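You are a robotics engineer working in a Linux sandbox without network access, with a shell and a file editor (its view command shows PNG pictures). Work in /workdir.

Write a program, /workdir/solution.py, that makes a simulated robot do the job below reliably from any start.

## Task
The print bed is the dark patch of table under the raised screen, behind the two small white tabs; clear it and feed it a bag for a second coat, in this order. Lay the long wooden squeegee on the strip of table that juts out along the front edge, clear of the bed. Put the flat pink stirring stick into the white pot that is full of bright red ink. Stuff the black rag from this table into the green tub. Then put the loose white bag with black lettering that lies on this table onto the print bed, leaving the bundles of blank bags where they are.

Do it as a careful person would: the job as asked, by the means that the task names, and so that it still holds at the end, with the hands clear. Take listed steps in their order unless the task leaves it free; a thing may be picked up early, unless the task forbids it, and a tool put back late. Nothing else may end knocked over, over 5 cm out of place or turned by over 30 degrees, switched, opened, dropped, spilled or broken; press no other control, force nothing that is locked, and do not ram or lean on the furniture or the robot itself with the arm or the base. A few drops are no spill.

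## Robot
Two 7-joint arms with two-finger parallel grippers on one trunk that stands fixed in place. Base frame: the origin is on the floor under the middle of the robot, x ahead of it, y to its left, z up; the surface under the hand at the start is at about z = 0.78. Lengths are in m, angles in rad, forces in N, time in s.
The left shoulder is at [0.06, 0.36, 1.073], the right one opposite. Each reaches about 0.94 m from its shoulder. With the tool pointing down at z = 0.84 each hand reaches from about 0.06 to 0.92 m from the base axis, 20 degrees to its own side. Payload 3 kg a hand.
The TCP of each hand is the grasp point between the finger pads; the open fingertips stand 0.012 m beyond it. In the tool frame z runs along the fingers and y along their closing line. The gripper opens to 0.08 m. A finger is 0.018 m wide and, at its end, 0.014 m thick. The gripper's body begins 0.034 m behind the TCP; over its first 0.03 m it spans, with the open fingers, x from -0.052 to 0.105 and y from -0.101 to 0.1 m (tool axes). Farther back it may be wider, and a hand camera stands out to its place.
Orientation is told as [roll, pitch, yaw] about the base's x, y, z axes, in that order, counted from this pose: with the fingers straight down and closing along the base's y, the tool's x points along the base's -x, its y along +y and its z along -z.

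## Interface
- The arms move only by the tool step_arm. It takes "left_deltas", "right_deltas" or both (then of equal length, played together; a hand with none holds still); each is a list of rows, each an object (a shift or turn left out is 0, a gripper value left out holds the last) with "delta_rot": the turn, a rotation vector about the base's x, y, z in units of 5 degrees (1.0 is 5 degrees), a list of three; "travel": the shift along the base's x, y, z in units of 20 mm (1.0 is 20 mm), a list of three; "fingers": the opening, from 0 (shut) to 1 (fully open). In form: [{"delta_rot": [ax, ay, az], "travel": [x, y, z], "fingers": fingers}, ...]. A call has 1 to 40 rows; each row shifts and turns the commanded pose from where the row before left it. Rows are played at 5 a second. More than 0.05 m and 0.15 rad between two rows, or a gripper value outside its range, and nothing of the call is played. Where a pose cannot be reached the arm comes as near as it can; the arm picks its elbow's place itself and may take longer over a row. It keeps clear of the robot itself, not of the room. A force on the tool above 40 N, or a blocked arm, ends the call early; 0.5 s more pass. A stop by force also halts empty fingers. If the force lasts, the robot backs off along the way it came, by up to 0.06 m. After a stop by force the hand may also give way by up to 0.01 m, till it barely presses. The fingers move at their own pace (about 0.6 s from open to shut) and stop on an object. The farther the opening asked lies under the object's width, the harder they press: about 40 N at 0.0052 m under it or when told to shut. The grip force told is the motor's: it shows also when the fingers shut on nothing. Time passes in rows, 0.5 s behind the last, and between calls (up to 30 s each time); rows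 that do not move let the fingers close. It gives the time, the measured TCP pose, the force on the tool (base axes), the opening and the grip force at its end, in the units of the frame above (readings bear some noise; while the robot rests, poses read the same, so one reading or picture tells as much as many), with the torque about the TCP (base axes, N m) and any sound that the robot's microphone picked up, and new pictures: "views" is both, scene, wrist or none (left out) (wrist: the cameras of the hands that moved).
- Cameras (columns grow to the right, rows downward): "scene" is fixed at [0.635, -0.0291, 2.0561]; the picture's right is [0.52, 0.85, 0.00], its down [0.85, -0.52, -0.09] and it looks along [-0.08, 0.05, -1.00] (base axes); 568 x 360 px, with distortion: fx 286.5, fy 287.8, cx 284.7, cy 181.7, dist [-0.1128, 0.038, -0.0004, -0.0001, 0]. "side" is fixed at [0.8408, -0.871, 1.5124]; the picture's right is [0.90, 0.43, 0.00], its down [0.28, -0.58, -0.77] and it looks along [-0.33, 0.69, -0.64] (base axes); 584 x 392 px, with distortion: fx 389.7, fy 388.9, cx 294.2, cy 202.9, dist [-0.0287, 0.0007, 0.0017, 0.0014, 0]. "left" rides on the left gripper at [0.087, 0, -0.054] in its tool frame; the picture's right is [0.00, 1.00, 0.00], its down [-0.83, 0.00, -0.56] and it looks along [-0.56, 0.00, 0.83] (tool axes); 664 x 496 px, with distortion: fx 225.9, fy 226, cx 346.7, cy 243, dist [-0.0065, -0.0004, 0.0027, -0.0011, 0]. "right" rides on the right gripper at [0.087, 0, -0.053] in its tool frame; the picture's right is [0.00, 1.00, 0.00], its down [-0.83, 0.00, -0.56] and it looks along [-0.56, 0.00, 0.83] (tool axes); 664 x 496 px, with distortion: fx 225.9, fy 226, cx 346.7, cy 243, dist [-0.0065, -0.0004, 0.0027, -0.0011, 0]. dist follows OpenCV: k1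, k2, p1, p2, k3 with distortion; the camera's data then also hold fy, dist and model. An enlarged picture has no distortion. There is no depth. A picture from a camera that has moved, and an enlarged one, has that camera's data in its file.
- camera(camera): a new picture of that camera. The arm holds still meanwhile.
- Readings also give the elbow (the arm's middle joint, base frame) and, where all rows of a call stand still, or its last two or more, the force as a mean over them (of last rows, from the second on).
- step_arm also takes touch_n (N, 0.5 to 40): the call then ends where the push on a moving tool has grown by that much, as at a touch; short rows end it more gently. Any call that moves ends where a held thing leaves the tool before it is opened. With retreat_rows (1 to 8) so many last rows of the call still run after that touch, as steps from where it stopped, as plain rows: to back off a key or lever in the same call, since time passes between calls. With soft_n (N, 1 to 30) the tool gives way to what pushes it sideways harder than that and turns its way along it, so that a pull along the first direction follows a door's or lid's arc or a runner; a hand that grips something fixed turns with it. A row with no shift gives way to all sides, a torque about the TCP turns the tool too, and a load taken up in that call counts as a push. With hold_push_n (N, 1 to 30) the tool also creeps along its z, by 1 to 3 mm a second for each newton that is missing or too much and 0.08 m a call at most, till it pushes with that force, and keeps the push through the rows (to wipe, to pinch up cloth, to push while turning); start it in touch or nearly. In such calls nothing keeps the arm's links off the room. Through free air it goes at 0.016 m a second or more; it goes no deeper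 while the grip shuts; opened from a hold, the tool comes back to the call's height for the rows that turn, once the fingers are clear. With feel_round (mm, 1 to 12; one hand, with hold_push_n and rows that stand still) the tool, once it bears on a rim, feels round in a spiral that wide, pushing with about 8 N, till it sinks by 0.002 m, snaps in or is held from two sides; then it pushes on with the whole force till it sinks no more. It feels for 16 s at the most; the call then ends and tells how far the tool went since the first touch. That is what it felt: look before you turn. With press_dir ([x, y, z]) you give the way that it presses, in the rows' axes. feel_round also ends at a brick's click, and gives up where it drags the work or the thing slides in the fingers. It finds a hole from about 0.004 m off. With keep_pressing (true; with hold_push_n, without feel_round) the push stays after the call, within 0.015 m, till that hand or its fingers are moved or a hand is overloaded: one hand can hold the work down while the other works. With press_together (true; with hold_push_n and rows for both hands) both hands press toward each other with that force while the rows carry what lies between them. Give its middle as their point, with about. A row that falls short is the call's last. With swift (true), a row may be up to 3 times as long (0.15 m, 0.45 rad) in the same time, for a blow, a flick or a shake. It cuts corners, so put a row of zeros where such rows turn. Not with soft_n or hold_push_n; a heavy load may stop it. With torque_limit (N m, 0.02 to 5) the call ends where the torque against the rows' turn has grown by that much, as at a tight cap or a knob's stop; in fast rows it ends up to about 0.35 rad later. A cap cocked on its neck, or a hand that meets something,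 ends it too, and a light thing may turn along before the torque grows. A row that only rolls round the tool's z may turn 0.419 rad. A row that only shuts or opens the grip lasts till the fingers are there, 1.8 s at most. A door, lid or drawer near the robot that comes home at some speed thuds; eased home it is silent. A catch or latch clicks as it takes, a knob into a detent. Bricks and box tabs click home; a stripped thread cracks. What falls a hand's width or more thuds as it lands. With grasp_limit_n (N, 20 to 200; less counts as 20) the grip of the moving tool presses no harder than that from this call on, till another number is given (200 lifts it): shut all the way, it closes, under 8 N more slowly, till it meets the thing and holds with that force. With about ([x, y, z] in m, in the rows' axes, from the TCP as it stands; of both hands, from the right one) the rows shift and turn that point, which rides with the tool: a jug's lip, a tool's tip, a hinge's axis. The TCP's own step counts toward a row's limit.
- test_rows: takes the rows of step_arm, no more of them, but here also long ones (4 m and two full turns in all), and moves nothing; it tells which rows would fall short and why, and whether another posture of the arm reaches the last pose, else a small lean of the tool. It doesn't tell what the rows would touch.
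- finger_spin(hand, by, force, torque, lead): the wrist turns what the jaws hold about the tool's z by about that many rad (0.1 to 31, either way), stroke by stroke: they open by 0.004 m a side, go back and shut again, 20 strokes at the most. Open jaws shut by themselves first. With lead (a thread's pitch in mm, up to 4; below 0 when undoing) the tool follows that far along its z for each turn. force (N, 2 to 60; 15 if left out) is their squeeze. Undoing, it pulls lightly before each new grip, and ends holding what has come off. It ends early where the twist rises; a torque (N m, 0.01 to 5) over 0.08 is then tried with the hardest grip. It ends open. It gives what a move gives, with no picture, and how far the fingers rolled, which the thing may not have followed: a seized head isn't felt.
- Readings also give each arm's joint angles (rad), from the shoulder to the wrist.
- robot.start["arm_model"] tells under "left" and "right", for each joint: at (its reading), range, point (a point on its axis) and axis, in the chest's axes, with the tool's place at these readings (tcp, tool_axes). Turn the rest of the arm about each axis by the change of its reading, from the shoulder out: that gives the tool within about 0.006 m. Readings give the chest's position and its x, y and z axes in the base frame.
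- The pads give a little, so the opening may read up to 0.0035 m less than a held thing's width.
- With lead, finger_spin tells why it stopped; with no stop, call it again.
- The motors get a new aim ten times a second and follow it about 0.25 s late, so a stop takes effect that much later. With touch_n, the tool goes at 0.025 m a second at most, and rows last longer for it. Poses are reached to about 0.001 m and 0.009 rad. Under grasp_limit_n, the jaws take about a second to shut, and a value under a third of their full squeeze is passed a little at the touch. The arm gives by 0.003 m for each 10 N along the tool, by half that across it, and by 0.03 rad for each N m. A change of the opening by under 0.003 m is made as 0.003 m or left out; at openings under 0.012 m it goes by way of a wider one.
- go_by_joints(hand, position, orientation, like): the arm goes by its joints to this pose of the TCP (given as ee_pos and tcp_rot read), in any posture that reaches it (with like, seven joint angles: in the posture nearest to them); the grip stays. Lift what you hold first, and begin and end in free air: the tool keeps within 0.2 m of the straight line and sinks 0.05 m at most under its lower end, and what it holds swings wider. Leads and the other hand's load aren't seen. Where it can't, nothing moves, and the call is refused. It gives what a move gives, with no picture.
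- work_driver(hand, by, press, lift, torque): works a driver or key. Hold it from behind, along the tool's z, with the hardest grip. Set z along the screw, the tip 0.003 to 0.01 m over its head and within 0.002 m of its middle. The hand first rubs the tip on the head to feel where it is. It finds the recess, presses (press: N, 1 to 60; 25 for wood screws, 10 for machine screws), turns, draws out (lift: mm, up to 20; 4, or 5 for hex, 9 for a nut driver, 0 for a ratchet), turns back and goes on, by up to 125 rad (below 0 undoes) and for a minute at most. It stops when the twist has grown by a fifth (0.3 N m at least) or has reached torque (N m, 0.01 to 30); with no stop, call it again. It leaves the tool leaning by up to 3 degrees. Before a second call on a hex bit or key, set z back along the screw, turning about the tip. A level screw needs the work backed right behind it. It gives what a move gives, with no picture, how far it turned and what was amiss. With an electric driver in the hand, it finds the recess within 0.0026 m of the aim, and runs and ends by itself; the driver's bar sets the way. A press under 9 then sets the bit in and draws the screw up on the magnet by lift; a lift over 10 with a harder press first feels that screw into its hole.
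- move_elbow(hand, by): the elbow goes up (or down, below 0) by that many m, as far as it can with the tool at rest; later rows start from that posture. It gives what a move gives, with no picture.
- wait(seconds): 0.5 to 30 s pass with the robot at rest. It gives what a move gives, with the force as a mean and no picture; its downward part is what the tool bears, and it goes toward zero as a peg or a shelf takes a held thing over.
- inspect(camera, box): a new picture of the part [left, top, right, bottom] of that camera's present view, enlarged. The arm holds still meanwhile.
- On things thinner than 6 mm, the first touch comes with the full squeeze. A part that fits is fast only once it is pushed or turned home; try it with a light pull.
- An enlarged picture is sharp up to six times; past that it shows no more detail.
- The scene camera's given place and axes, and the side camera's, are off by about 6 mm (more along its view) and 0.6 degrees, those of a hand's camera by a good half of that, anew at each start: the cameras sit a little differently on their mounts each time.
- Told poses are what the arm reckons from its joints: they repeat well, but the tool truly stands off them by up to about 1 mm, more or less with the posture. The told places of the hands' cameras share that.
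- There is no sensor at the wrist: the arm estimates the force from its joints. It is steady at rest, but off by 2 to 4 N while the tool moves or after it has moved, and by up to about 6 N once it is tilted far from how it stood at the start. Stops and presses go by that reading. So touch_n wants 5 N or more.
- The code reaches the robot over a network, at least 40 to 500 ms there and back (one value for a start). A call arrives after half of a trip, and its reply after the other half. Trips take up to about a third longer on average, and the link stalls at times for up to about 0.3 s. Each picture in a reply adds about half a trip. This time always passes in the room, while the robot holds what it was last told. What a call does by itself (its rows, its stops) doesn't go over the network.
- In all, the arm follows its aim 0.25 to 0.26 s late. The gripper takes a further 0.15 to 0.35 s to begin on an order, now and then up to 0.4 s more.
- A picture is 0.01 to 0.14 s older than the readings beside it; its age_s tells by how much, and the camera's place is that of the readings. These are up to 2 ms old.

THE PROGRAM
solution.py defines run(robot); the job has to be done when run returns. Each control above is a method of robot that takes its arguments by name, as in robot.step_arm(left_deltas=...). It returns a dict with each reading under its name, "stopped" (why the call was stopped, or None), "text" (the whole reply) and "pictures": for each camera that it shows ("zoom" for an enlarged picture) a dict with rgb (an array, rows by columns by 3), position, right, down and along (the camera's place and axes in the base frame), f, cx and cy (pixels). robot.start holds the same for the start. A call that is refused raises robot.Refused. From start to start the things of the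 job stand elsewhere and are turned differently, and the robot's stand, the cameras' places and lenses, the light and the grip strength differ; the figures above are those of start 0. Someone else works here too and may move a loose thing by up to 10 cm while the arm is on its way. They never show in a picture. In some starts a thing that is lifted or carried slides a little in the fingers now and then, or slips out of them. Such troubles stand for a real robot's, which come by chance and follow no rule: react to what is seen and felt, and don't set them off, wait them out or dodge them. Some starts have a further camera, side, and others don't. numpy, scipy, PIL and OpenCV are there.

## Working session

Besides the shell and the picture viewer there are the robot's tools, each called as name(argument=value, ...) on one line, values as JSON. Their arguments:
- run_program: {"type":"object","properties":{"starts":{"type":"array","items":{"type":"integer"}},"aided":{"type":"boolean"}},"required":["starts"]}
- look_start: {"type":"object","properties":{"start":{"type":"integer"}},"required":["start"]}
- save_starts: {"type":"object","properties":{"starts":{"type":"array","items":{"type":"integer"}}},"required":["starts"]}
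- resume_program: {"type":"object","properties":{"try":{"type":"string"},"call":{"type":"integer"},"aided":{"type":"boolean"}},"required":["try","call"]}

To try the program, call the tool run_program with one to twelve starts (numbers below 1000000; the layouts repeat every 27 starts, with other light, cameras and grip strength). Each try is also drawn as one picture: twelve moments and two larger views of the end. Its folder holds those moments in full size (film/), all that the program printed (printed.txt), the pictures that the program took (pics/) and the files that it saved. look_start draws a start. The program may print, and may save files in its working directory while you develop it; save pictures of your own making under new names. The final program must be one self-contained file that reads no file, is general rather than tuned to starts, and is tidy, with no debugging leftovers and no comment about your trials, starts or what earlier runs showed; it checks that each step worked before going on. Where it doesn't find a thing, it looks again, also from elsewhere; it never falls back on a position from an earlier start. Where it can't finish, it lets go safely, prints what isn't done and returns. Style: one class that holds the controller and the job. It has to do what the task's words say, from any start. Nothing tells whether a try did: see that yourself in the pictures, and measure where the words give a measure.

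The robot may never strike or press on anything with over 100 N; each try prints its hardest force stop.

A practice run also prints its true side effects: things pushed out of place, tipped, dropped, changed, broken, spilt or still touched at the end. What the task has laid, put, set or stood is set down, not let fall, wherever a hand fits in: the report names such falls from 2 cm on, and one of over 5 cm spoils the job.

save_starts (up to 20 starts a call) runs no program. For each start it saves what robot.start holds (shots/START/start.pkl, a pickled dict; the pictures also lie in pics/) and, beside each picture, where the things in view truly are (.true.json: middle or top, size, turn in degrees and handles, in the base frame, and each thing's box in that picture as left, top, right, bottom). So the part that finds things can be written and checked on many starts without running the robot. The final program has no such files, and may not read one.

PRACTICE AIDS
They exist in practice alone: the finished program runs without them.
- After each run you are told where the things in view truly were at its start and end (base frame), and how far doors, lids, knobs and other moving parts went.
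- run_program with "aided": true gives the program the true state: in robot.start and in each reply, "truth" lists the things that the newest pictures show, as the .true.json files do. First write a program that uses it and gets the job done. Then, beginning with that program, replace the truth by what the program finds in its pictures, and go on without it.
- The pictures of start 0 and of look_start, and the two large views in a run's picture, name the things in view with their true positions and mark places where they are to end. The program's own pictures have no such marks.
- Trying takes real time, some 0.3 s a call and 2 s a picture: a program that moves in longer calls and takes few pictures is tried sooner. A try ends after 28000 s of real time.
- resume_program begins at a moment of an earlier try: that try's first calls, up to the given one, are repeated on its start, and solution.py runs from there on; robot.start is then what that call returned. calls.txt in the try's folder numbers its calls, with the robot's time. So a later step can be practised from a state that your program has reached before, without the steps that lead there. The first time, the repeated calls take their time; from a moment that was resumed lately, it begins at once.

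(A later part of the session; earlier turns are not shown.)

View /workdir/out/m.png

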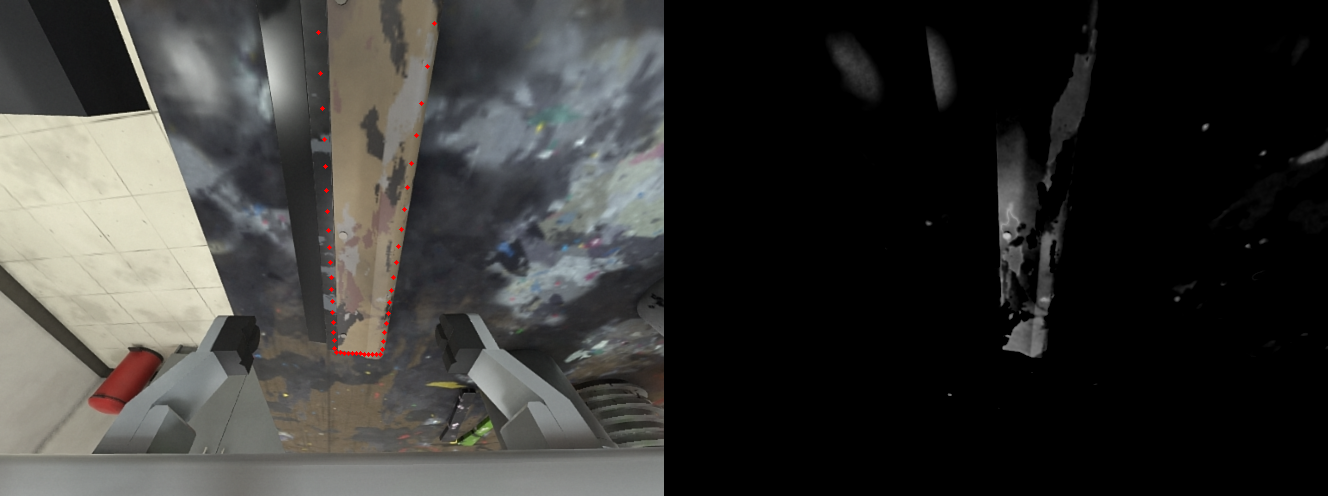

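```bash
cd /workdir; wc -l dev/src/*.py; cat dev/build.sh; cat dev/src/a_head.py
```

```text
  233 dev/src/a_head.py
  323 dev/src/b_sight.py
  265 dev/src/c_motion.py
  160 dev/src/d_look.py
  574 dev/src/e_job.py
 1555 total
#!/bin/sh
# build.sh [extra files]: concatenates the sources (and dev extras) into solution.py
cd /workdir && cat dev/src/a_head.py dev/src/b_sight.py dev/src/c_motion.py dev/src/d_look.py dev/src/e_job.py "$@" > solution.py && python -c "import ast;ast.parse(open('solution.py').read())"
"""Clears the print bed of a screen-printing table and feeds it a bag for a second coat.

Things are found by fitting their shapes to the pictures: roughly from afar, then with the hand's
own camera just before the hand acts. Every step is checked in a new picture and repeated if need
be. Poses are 4 x 4 matrices in the base frame; lengths are in m and angles in rad.
"""
from contextlib import suppress
from itertools import product

import cv2
import numpy as np
from scipy.spatial.transform import Rotation

PI, DEG = np.pi, np.pi / 180
TABLE_Z = 0.78

# The table in its own frame: origin in the middle of the print bed, x toward the screen.
# Areas are (x from, x to, y from, y to); fixtures add the height to keep above.
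BED = (-0.205, 0.205, -0.285, 0.285)
TABS = ((-0.2025, -0.126), (-0.2005, 0.116))
TAB_ROW = (-0.5, -0.195, -0.15, 0.14, 0.5)          # the bag would catch on the tabs in here
LANE = 0.025                                        # so it is led in this much farther back
STRIP = (-0.537, -0.297, -1.147, 0.243)
TOP = ((-0.54, 0.37, -1.155, 0.245), (-0.4, 0.37, 0.24, 1.0))
BUNDLE = (-0.19, 0.23, 0.37, 0.95, 0.04)
FIXTURES = (BUNDLE,
            (0.275, 0.50, -0.32, 0.30, 0.75),       # raised screen
            (-0.07, 0.37, -1.15, -0.35, 0.25),      # bottles and tool tin
            (-0.26, -0.07, -0.75, -0.41, 0.12),     # cans and pots
            (-1.50, 0.50, 1.10, 1.60, 0.50))        # drying rack
OVERLOOKS = ((-0.2, -0.05), (-0.3, -0.3), (-0.2, 0.3), (-0.08, -0.05))

# The things: length, width and height, or the radii at rim and foot and the height.
SQUEEGEE = (0.295, 0.024, 0.082)
STICK = (0.17, 0.028, 0.007)
RAG = (0.15, 0.12, 0.02)
BAG = (0.556, 0.392, 0.0)
POT = (0.043, 0.037, 0.095)
TUB = (0.069, 0.052, 0.11)

# The robot.
SIDE = {"left": 1, "right": -1}
SHOULDER = {hand: np.array([0.06, 0.36 * side, 1.073]) for hand, side in SIDE.items()}
UPPER_ARM, FOREARM, WRIST_BACK, WRIST_ASIDE = 0.327, 0.393, 0.207, 0.088
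SPAN = (0.26, 0.702)                                # usable distance from shoulder to wrist
YAW_RANGE = 168 * DEG                               # to either side of the hand's middle yaw
DOWN = np.diag([-1.0, 1.0, -1.0, 1.0])
OPEN, STICK_OPENING, FINGERTIP = 0.08, 0.056, 0.012
CAMERA = np.array([0.087, 0.0, -0.054])
HAND_POINTS = np.array(
    [(x * half, y, z) for x, y, (half, z) in product(
        (-1, 0, 1), np.linspace(-0.1, 0.1, 7), ((0.022, -0.034), (0.03, -0.07), (0.03, -0.125)))]
    + list(product((0.068, 0.105), (-0.022, 0.022), (-0.034, -0.075)))
    + list(product((-0.052,), (-0.025, 0.025), (-0.05, -0.12))))
ARM_RADII = np.array([0.05, 0.06, 0.085, 0.07, 0.07])


class Setback(Exception):
    """A step did not go as planned and has to be begun anew."""


def shift(x=0.0, y=0.0, z=0.0):
    pose = np.eye(4)
    pose[:3, 3] = x, y, z
    return pose


def turn(axis, angle):
    pose = np.eye(4)
    i, j = {"x": (1, 2), "y": (2, 0), "z": (0, 1)}[axis]
    pose[i, i] = pose[j, j] = np.cos(angle)
    pose[j, i], pose[i, j] = np.sin(angle), -np.sin(angle)
    return pose


def frame(x, y, yaw=0.0, z=0.0):
    return shift(x, y, z) @ turn("z", yaw)


def tool(x, y, z, yaw, lean=0.0):
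    """A TCP pose whose camera looks along yaw; a positive lean lifts the camera."""
    return frame(x, y, yaw, z) @ turn("y", lean) @ DOWN


def touching(x, y, yaw, lean):
    """A TCP pose with the fingertips just on the table."""
    return tool(x, y, FINGERTIP * np.cos(lean) + 0.009 * abs(np.sin(lean)) + 0.001, yaw, lean)


def raised(pose, by):
    return shift(z=by) @ pose


def relative(base, pose):
    return np.linalg.inv(base) @ pose


def yaw_of(pose):
    return np.arctan2(pose[..., 1, 0], pose[..., 0, 0])


def wrap(angle):
    return (angle + PI) % (2 * PI) - PI


def gap(a, b):
    """The distance and the angle between two poses."""
    step = relative(a, b)
    return np.linalg.norm(step[:3, 3]), np.arccos(np.clip((np.trace(step) - 2) / 2, -1, 1))


def carried(poses, points):
    """Points given in the frame of one or many poses, in the base frame."""
    return points @ np.swapaxes(poses[..., :3, :3], -1, -2) + poses[..., None, :3, 3]


def grid(*axes):
    return np.array(list(product(*(np.atleast_1d(axis) for axis in axes))), float)


def spread(half, count):
    return np.linspace(-half, half, count)


def fingertips(opening=OPEN):
    inner, outer = opening / 2, opening / 2 + 0.014
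    return grid(spread(0.009, 2), (-outer, -inner, inner, outer), FINGERTIP)


def within(area, points, margin=0.0):
    x, y = points[..., 0], points[..., 1]
    return ((x > area[0] + margin) & (x < area[1] - margin)
            & (y > area[2] + margin) & (y < area[3] - margin))


def within_any(areas, points):
    return np.any([within(area, points) for area in areas], 0)


def cheapest(options):
    return sorted(options, key=lambda option: option[0])


def clearance(points, blocks):
    """Distance from points to the nearest upright block (x, y, yaw, half sides, rounding, top)."""
    x, y, yaw, half_x, half_y, rounding, top = blocks.T
    dx, dy = points[..., 0, None] - x, points[..., 1, None] - y
    along = np.abs(dx * np.cos(yaw) + dy * np.sin(yaw)) - half_x
    across = np.abs(dy * np.cos(yaw) - dx * np.sin(yaw)) - half_y
    aside = (np.hypot(np.maximum(along, 0), np.maximum(across, 0))
             + np.minimum(np.maximum(along, across), 0) - rounding)
    above = points[..., 2, None] - top
    return (np.hypot(np.maximum(aside, 0), np.maximum(above, 0))
            + np.minimum(np.maximum(aside, above), 0)).min(-1)


def arm_shape(hand, poses):
    """The middles of the balls that cover wrist and forearm, and the shoulder-to-wrist distance."""
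    tcp, axis = poses[..., :3, 3], poses[..., :3, 2]
    back = tcp - WRIST_BACK * axis
    inward = SHOULDER[hand] - back + (0, 0, 0.1)
    inward -= (inward * axis).sum(-1, keepdims=True) * axis
    wrist = back + WRIST_ASIDE * inward / np.linalg.norm(inward, axis=-1, keepdims=True)
    line = wrist - SHOULDER[hand]
    span = np.linalg.norm(line, axis=-1, keepdims=True)
    line = line / span
    upward = (0, 0, 1) - line[..., 2:] * line
    upward /= np.linalg.norm(upward, axis=-1, keepdims=True)
    ahead = np.clip((span ** 2 + UPPER_ARM ** 2 - FOREARM ** 2) / (2 * span), -UPPER_ARM, UPPER_ARM)
    elbow = SHOULDER[hand] + ahead * line + np.sqrt(UPPER_ARM ** 2 - ahead ** 2) * upward
    balls = (tcp - 0.15 * axis, back, wrist, 0.75 * wrist + 0.25 * elbow, (wrist + elbow) / 2)
    return np.stack(balls, -2), span[..., 0]


def to_polar(hand, poses):
    """Radius, bearing and height about the shoulder, yaw from the wrist's middle, and tilt."""
    offset, axis = poses[..., :3, 3] - SHOULDER[hand], poses[..., :3, 2]
    bearing = np.arctan2(offset[..., 1], offset[..., 0])
    tilt = np.cross((0, 0, -1), axis)
    sine = np.linalg.norm(tilt, axis=-1, keepdims=True)
    tilt *= np.arctan2(sine, -axis[..., 2:]) / np.maximum(sine, 1e-9)
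    upright = Rotation.from_rotvec(-tilt).as_matrix() @ poses[..., :3, :3] @ DOWN[:3, :3]
    yaw = wrap(yaw_of(upright) - bearing + SIDE[hand] * PI / 4)
    tilt = (tilt[..., None, :] @ upright)[..., 0, :]
    return np.stack([np.hypot(offset[..., 0], offset[..., 1]), bearing, offset[..., 2], yaw,
                     tilt[..., 0], tilt[..., 1]], -1)


def from_polar(hand, polar):
    radius, bearing, height, yaw, tilt_x, tilt_y = polar.T
    zero = np.zeros_like(yaw)
    tilt = Rotation.from_rotvec(np.stack([tilt_x, tilt_y, zero], -1))
    swing = Rotation.from_rotvec(np.stack([zero, zero, yaw + bearing - SIDE[hand] * PI / 4], -1))
    poses = np.tile(np.eye(4), (len(polar), 1, 1))
    poses[:, :3, :3] = (swing * tilt).as_matrix() @ DOWN[:3, :3]
    poses[:, :3, 3] = SHOULDER[hand] + np.stack(
        [radius * np.cos(bearing), radius * np.sin(bearing), height], -1)
    return poses


def sweep(hand, stops, step, swing):
    """The poses of a move through the stops that arcs round the shoulder and spares the wrist."""
    polar = to_polar(hand, np.array(stops))
    path = [polar[:1]]
    for a, b in zip(polar, polar[1:]):
        d = b - a
        length = np.linalg.norm([d[0], d[1] * max(a[0], b[0]), d[2]])
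        angle = np.linalg.norm([d[3] + d[1], d[4], d[5]])
        count = int(np.ceil(max(length / step, angle / swing, 1)))
        path.append(np.linspace(a, b, count + 1)[1:])
    return from_polar(hand, np.vstack(path))


def strain(hand, poses):
    """How near poses come to the limits of the arm: 0 at ease, infinite beyond them."""
    span, yaw = arm_shape(hand, poses)[1], np.abs(to_polar(hand, poses)[..., 3])
    cost = (np.maximum(span - SPAN[1] + 0.025, 0) / 0.025) ** 2
    cost = cost + (np.maximum(SPAN[0] + 0.06 - span, 0) / 0.06) ** 2
    cost = cost + (np.maximum(yaw - YAW_RANGE + 0.6, 0) / 0.6) ** 2
    return np.where((span < SPAN[0]) | (span > SPAN[1]) | (yaw > YAW_RANGE), np.inf, cost)


def drawn_in(hand, poses):
    """Poses, moved toward or away from the shoulder till the arm reaches them with ease."""
    poses = poses.copy()
    outward = (poses[..., :3, 3] - SHOULDER[hand]) * (1, 1, 0)
    outward /= np.linalg.norm(outward, axis=-1, keepdims=True)
    for _ in range(4):
        span = arm_shape(hand, poses)[1][..., None]
        poses[..., :3, 3] += outward * (np.clip(span, SPAN[0] + 0.02, SPAN[1] - 0.008) - span)
    return poses
```

```bash
cd /workdir; cat dev/src/b_sight.py
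```

```text
def ramp(value, low, high):
    return np.clip((value - low) / (high - low), 0, 1)


def frames(places, z=TABLE_Z):
    """The frames of many (x, y, yaw)."""
    poses = np.tile(shift(z=z), (len(places), 1, 1))
    poses[:, :2, 3] = places[:, :2]
    poses[:, 0, 0] = poses[:, 1, 1] = np.cos(places[:, 2])
    poses[:, 1, 0], poses[:, 0, 1] = np.sin(places[:, 2]), -np.sin(places[:, 2])
    return poses


def place_of(pose):
    return np.array([*pose[:2, 3], yaw_of(pose)])


def project(view, points):
    """The pixels of points; those behind the camera fall outside the picture."""
    spots = points.astype(np.float32) @ view["matrix"][:, :3].T + view["matrix"][:, 3]
    return np.clip(spots[..., :2] / np.maximum(spots[..., 2:], 1e-3), -4000, 4000)


def sample(view, cue, points):
    """How well the picture has the colour at these points, and whether they are in sight."""
    pixels = project(view, points).reshape(-1, 2)
    pixels = np.resize(pixels, (-(-len(pixels) // 1000), 1000, 2))
    values = cv2.remap(cv2.merge([view[cue], view["seen"]]), pixels, None, cv2.INTER_LINEAR)
    values = values.reshape(-1, 2)[:points[..., 0].size].reshape(*points.shape[:-1], 2)
    return values[..., 0], values[..., 1] > 0.9


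def make_view(picture, covers=(), correction=np.eye(4)):
    """A picture's projection and its maps of the colours that matter, each from 0 to 1.

    Whatever lies behind the convex point sets in covers counts as not seen.
    """
    lens = np.array([[picture["f"], 0, picture["cx"]],
                     [0, picture.get("fy", picture["f"]), picture["cy"]], [0, 0, 1]])
    rgb = np.asarray(picture["rgb"], np.float32)
    pixels = cv2.undistort(np.dstack([rgb, np.ones_like(rgb[..., 0])]), lens,
                           np.array(picture.get("dist", np.zeros(5)), float))
    camera = np.eye(4)
    camera[:3] = np.array([picture[key] for key in ("right", "down", "along", "position")]).T
    camera = correction @ camera
    view = {"eye": camera[:3, 3], "matrix": np.float32(lens @ np.linalg.inv(camera)[:3]),
            "seen": pixels[..., 3].copy()}
    for cover in covers:
        hull = cv2.convexHull(project(view, cover).astype(np.int32))
        cv2.fillConvexPoly(view["seen"], hull, 0)
        cv2.polylines(view["seen"], [hull], True, 0, 14)
    logs = np.log(cv2.GaussianBlur(pixels[..., :3], (0, 0), 0.7) + 4)
    light, red, blue = logs.mean(-1), logs[..., 0] - logs[..., 1], logs[..., 2] - logs[..., 1]
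    brown = (view["seen"] > 0.9) & (np.abs(red - 0.13) < 0.08) & (np.abs(blue + 0.19) < 0.08)
    light -= np.percentile(light[brown], 30) if brown.sum() > 1000 else np.median(light)
    hue = blue / np.maximum(red, 0.1)
    grey = ramp(np.abs(red), 0.3, 0.18) * ramp(np.abs(blue), 0.4, 0.25)
    view.update(
        light=ramp(light, 0.35, 0.95),
        white=ramp(light, 0.6, 0.95) * grey,
        black=ramp(light, -0.35, -0.7) * grey * ramp(blue - red, -0.25, -0.1),
        edge=cv2.dilate(ramp(np.hypot(*np.gradient(light)), 0.02, 0.1), np.ones((2, 2))),
        rubber=ramp(blue - red, -0.22, -0.08) * grey,
        wood=(ramp(light, 0.1, 0.6) * ramp(light, 1.25, 1.05) * ramp(blue - red, -0.5, -0.36)
              * ramp(blue - red, 0.05, -0.1) * ramp(red, -0.1, 0)),
        pink=ramp(red, 0.2, 0.45) * ramp(hue, 0.17, 0.28) * ramp(light, -0.9, -0.6),
        red=ramp(red, 0.5, 1.0) * ramp(hue, 0.3, 0.22) * ramp(light, -0.8, -0.45),
        green=ramp(red, -0.2, -0.5) * ramp(blue, -0.3, -0.7))
    ground, paper = (cv2.morphologyEx(values, cv2.MORPH_CLOSE, np.ones((15, 15)))
                     for values in (light, view["white"]))
    view.update(print=ramp(ground - light, 0.08, 0.4) * paper, bare=1 - paper)
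    return view


def table_pixels(view, table):
    """Which pixels of a view show the table top."""
    rows, columns = np.indices(view["seen"].shape)
    spots = (np.dstack([columns, rows, np.ones_like(rows)])
             @ np.linalg.inv(view["matrix"] @ table[:, [0, 1, 3]]).T)
    return within_any(TOP, spots[..., :2] / np.maximum(spots[..., 2:], 1e-6))


def without(view, cue):
    """The view with all of that colour counted as in the way."""
    return {**view, "seen": view["seen"] * (cv2.dilate(view[cue], np.ones((7, 7))) < 0.5)}


def field_margin(poses, points):
    """By what angle the points lie within the clear field of the hand's camera, at the least."""
    x, y, z = np.moveaxis(carried(np.linalg.inv(poses), points) - CAMERA, -1, 0)
    ahead, aside = np.arctan2(-x, z), np.arctan2(np.abs(y), np.hypot(x, z))
    return np.min([ahead + 12 * DEG, 50 * DEG - ahead, 48 * DEG - aside], (0, -1))


def hand_covers(pose, opening):
    """The parts of a hand that are in its own camera's way."""
    body = grid((-0.05, 0.022), spread(0.2, 2), -0.034)
    fingers = [np.vstack([grid(spread(0.011, 2), opening / 2 + np.array([0, 0.015]), (-0.01, 0.013)),
                          grid(spread(0.016, 2), opening / 2 + np.array([0.01, 0.05]), -0.034)])
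               * (1, side, 1) for side in (-1, 1)]
    return [carried(pose, part) for part in (body, *fingers)]


def arm_covers(hand, pose, elbow):
    """Hulls round the links of an arm."""
    joints = [SHOULDER[hand] - (0, 0, 0.3), SHOULDER[hand], elbow, arm_shape(hand, pose)[0][2]]
    ball = 0.06 * np.vstack([np.eye(3), -np.eye(3), grid(*[spread(0.6, 2)] * 3)])
    return ([np.vstack([a + ball, b + ball]) for a, b in zip(joints, joints[1:])]
            + [np.vstack([joints[-1] + ball, carried(pose, np.vstack([HAND_POINTS, fingertips()]))])])


def outline(corners, height, count=64):
    """Points round an anticlockwise polygon, denser on short edges, and their outward normals."""
    corners = np.array(corners, float)
    edges = np.roll(corners, -1, 0) - corners
    lengths = np.linalg.norm(edges, axis=1)
    shares = lengths ** 0.3
    along = (np.arange(count) + 0.5) / count * shares.sum()
    index = np.searchsorted(shares.cumsum(), along)
    part = 1 - (shares.cumsum()[index] - along) / shares[index]
    points, way = corners[index] + edges[index] * part[:, None], edges[index] / lengths[index, None]
    return np.c_[points, np.full(count, height)], np.c_[way[:, 1], -way[:, 0], np.zeros(count)]


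def rectangle(length, width, y=0.0):
    return np.array([(1, -1), (1, 1), (-1, 1), (-1, -1)]) * (length / 2, width / 2) + (0, y)


def circle(radius, count=24):
    angles = np.arange(count) * 2 * PI / count
    return radius * np.c_[np.cos(angles), np.sin(angles)]


def shape(cue, corners, top, margin, turns, least, foot=None, marks=(), signs=()):
    """How a thing looks: of that colour within its outline, and not so a margin beyond it.

    The outline lies at the height top and, where its wall is seen, at foot (scale, height).
    The thing looks the same again after turns; it counts as found from the quality least on.
    Marks are (colour, weight, points) that tell which way round it lies; signs are marks
    that add to the quality.
    """
    points, normals = outline(corners, top)
    feet = None if foot is None else points * (foot[0], foot[0], 0) + (0, 0, foot[1])
    return dict(cue=cue, points=points, normals=normals, feet=feet, margin=margin, turns=turns,
                least=least, marks=marks, signs=signs, size=np.linalg.norm(corners, axis=1).max())


STICK_HALF = [(-STICK[0] / 2, -0.009), (0.025, -0.009), (STICK[0] / 2, -STICK[1] / 2)]
STANDING = shape("wood", rectangle(*SQUEEGEE[:2]), 0.075, 0.009, PI, 0.35, foot=(1, 0.055))
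LYING = shape("wood", rectangle(SQUEEGEE[0], 0.05, 0.016), 0.02, 0.009, 2 * PI, 0.35,
              marks=[(cue, weight, grid(spread(0.13, 20), y, 0.01)) for cue, weight, y
                     in (("rubber", 0.15, -0.031), ("edge", -0.15, -0.031), ("edge", 0.15, -0.041))])
SHAPES = {
    "pot": [shape("red", circle(POT[0] - 0.004), POT[2], 0.012, 0, 0.35)],
    "tub": [shape("green", circle(TUB[0]), TUB[2], 0.012, 0, 0.35, foot=(TUB[1] / TUB[0], 0))],
    "squeegee": [STANDING, LYING],
    "stick": [shape("pink", STICK_HALF + [(x, -y) for x, y in STICK_HALF[::-1]], 0.005, 0.006,
                    2 * PI, 0.35)],
    "rag": [shape("black", rectangle(0.135, 0.115), 0.008, 0.03, PI, 0.45),
            shape("black", circle(0.045), 0.015, 0.03, 0, 0.45)],
    "bag": [shape("white", rectangle(*BAG[:2]), 0.002, 0.014, 2 * PI, 0.55,
                  marks=[("print", 0.1, grid(-0.209, spread(0.03, 5), 0.002))],
                  signs=[("print", 1.2, grid((-0.038, -0.022, -0.006), spread(0.15, 22), 0.002)),
                         ("print", -1.2, grid((-0.07, 0.08), spread(0.15, 11), 0.002)),
                         ("bare", -1.0, grid((-0.15, -0.02, 0.15), spread(0.14, 4), 0.002))])],
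}


def likeness(view, look, poses, lay=np.asarray):
    """For a shape in each pose: the shares of its outline that match and that are in sight."""
    edge = carried(poses, look["points"])
    normals = look["normals"] @ np.swapaxes(poses[:, :3, :3], 1, 2)
    if look["feet"] is not None:
        feet = carried(poses, look["feet"])
        wall = np.cross(np.cross(edge - feet, normals), edge - feet)
        edge = np.where(((view["eye"] - edge) * wall).sum(-1, keepdims=True) > 0, feet, edge)
    edge, match, sight = lay(edge), 0.0, 0.0
    for margin in look["margin"] * np.array([0.35, 1.0]):
        inside, seen_inside = sample(view, look["cue"], edge - margin * normals)
        outside, seen_outside = sample(view, look["cue"], edge + margin * normals)
        seen = seen_inside & seen_outside
        match += (seen * (inside - outside)).mean(-1) / 2
        sight += seen.mean(-1) / 2
    return match, sight


def quality(match, sight):
    """From 0 to 1: how well the part in sight matches, but less where that part is small."""
    return match / (0.85 * sight + 0.15)


def search(score, seeds, steps, tries=4):
    """The parameters that score highest, sought in ever finer steps round the best seeds."""
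    values = np.concatenate([score(part) for part in np.array_split(seeds, len(seeds) // 4000 + 1)])
    offsets = grid(*(spread(step, 5) if step else 0 for step in steps))
    results = []
    for _ in range(tries):
        best = seeds[np.argmax(values)]
        values[(np.abs(seeds - best) <= 2.5 * np.array(steps)).all(1)] = -np.inf
        for scale in 0.55 ** np.arange(6):
            trials = best + scale * offsets
            scores = score(trials)
            best = trials[np.argmax(scores)]
        results.append((scores.max(), best))
    return max(results, key=lambda result: result[0])[1]


def find_shape(view, look, middle, reach, cost, lay=np.asarray):
    """The (quality, sight, frame) of a shape's best match within reach of a middle.

    What a place costs is taken off; from a cost of 1 on it is ruled out.
    """
    step = 1.6 * look["margin"]
    swing = 1.3 * step / look["size"] if look["turns"] else 0

    def shown(poses, marks):
        return sum(weight * np.multiply(*sample(view, cue, lay(carried(poses, points)))).mean(-1)
                   for cue, weight, points in marks)

    def score(places):
        poses = frames(places)
        return (quality(*likeness(view, look, poses, lay)) - cost(poses[:, :3, 3])
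                + shown(poses, [*look["marks"], *look["signs"]]))

    steps = step * np.arange(-(reach // step), reach // step + 1)
    spots = middle + grid(steps, steps, 0)
    probe = np.c_[np.r_[circle(0.7 * step, 4), circle(0.04, 8)], np.full(12, look["points"][0, 2])]
    coloured = np.multiply(*sample(view, look["cue"], spots[:, None] + probe)).max(1) > 0.4
    spots = spots[coloured & (cost(spots) < 1)]
    if not len(spots):
        return 0.0, 0.0, None
    yaws = np.arange(0, look["turns"], swing) if swing else [0.0]
    seeds = np.c_[np.repeat(spots[:, :2], len(yaws), 0), np.tile(yaws, len(spots))]
    pose = frames(search(score, seeds, (step, step, swing))[None])
    match, sight = likeness(view, look, pose, lay)
    return (quality(match, sight) + shown(pose, look["signs"]))[0], sight[0], pose[0]


def table_look():
    """The borders between light and dark on the table: its edges, the white paper and the tabs."""
    tab = np.array([(0, -0.02), (0, 0.02), (-0.037, 0.02), (-0.052, 0.012), (-0.052, -0.012),
                    (-0.037, -0.02)])
    parts = [outline(tab + corner, 0, 20) for corner in TABS]
    for a, b in (((-0.54, -1.155), (-0.54, -0.4)), ((0.368, -1.155), (-0.54, -1.155)),
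                 ((0.368, -0.4), (0.368, -1.155)), ((0.25, 0.525), (0.36, 0.525)),
                 ((-0.41, 1.0), (-0.41, 0.525))):
        count = int(np.linalg.norm(np.subtract(a, b)) / 0.05) + 2
        parts.append([part[:count] for part in outline([a, b], 0, 2 * count)])
    points, normals = map(np.vstack, zip(*parts))
    return dict(cue="light", points=points, normals=normals, feet=None, margin=0.014)


def guess_table(views):
    """The rough frame of the table, by its light and dark parts as seen from high above."""
    def area(x0, x1, y0, y1):
        return grid(np.arange(x0, x1, 0.06), np.arange(y0, y1, 0.06), 0)

    light = np.vstack([area(-0.38, 0.35, 0.56, 1.0), area(-0.16, 0.21, 0.4, 0.55),
                       area(-0.69, -0.56, -1.1, -0.45), area(0.4, 0.53, -1.1, -0.5)])
    dark = np.vstack([area(-0.51, 0.58, -0.24, 0.2), area(-0.51, -0.3, -1.12, -0.5),
                      area(-0.27, 0.35, -1.12, -1.0), area(0.28, 0.35, 0.26, 0.5)])

    def score(places):
        total = 0.0
        for view, (sign, points) in product(views, ((1, light), (-1, dark))):
            value, seen = sample(view, "light", carried(frames(places), points))
            total += sign * (seen * (value - 0.5)).mean(-1) / len(views)
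        return total

    seeds = grid(np.arange(0.3, 1.2, 0.06), np.arange(-0.8, 0.8, 0.06), np.arange(-1.3, 1.3, 0.1))
    return frames(search(score, seeds, (0.06, 0.06, 0.1))[None])[0]


def fit_table(views, guess, reach):
    """The (quality, frame) of the table's borders within reach of a guess."""
    look, start = table_look(), place_of(guess)

    def totals(places):
        return np.sum([likeness(view, look, frames(places)) for view in views], 0)

    def score(places):
        match, sight = totals(places)
        return match - 0.25 * sight - 0.02 * np.abs(places[:, 2] - start[2]) / reach

    steps = np.arange(-reach, reach + 0.001, 0.012)
    place = search(score, start + grid(steps, steps, steps), (0.012, 0.012, 0.012))[None]
    return quality(*totals(place))[0], frames(place)[0]


def tow_courses(start, goal, spot, count=400, steps=32):
    """Random courses (x, y, yaw) of the bag while a spot of it is drawn toward its goal.

    The bag swings in behind the spot like a trailer. With each place comes the effort so far,
    which is great where the bag is pushed.
    """
    arm = complex(*spot)
    ends = [complex(x, y) + arm * np.exp(1j * yaw) for x, y, yaw in (start, goal)]
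    scatter = np.array([0, 0.2, 0.25, 0.03]) * (abs(ends[1] - ends[0]) + 0.05)
    noise = np.random.default_rng(0).normal(size=(count, 4, 2)) @ (1, 1j)
    t = np.linspace(0, 1, steps)
    paths = ((np.linspace(*ends, 4) + scatter * noise)
             @ np.array([(1 - t) ** 3, 3 * t * (1 - t) ** 2, 3 * t ** 2 * (1 - t), t ** 3]))
    yaws, effort = np.full(paths.shape, start[2]), np.full(paths.shape, 0.03)
    for i in range(steps - 1):
        pull = (paths[:, i + 1] - paths[:, i]) * np.conj(arm * np.exp(1j * yaws[:, i]))
        yaws[:, i + 1] = yaws[:, i] + pull.imag / (abs(arm) ** 2 + (BAG[0] ** 2 + BAG[1] ** 2) / 12)
        effort[:, i + 1] = effort[:, i] + (0.03 * abs(pull) + np.maximum(-pull.real, 0)) / abs(arm)
    middles = paths - arm * np.exp(1j * yaws)
    return np.stack([middles.real, middles.imag, yaws], -1), effort


def slide_course(start, goal, spot, steps=32):
    """The same for a bag that keeps to the hand's heading: one course, straight along its lane."""
    share = np.linspace(0, 1, steps)
    course = np.linspace(start, goal, steps)
    lane = LANE * ramp(course[:, 1], 0.02, 0.12)
    early = np.minimum(share * max(np.hypot(*(goal - start)[:2]) / 0.12, 1), 1)
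    course[:, 0] = start[0] + early * (goal[0] + lane - start[0])
    course[:, 2] = start[2] + early * (goal[2] - start[2])
    twist = np.abs(course[:, 2] - start[2])
    return course[None], (0.05 * abs(spot[1]) + 3 * np.maximum(twist - 12 * DEG, 0))[None]
```

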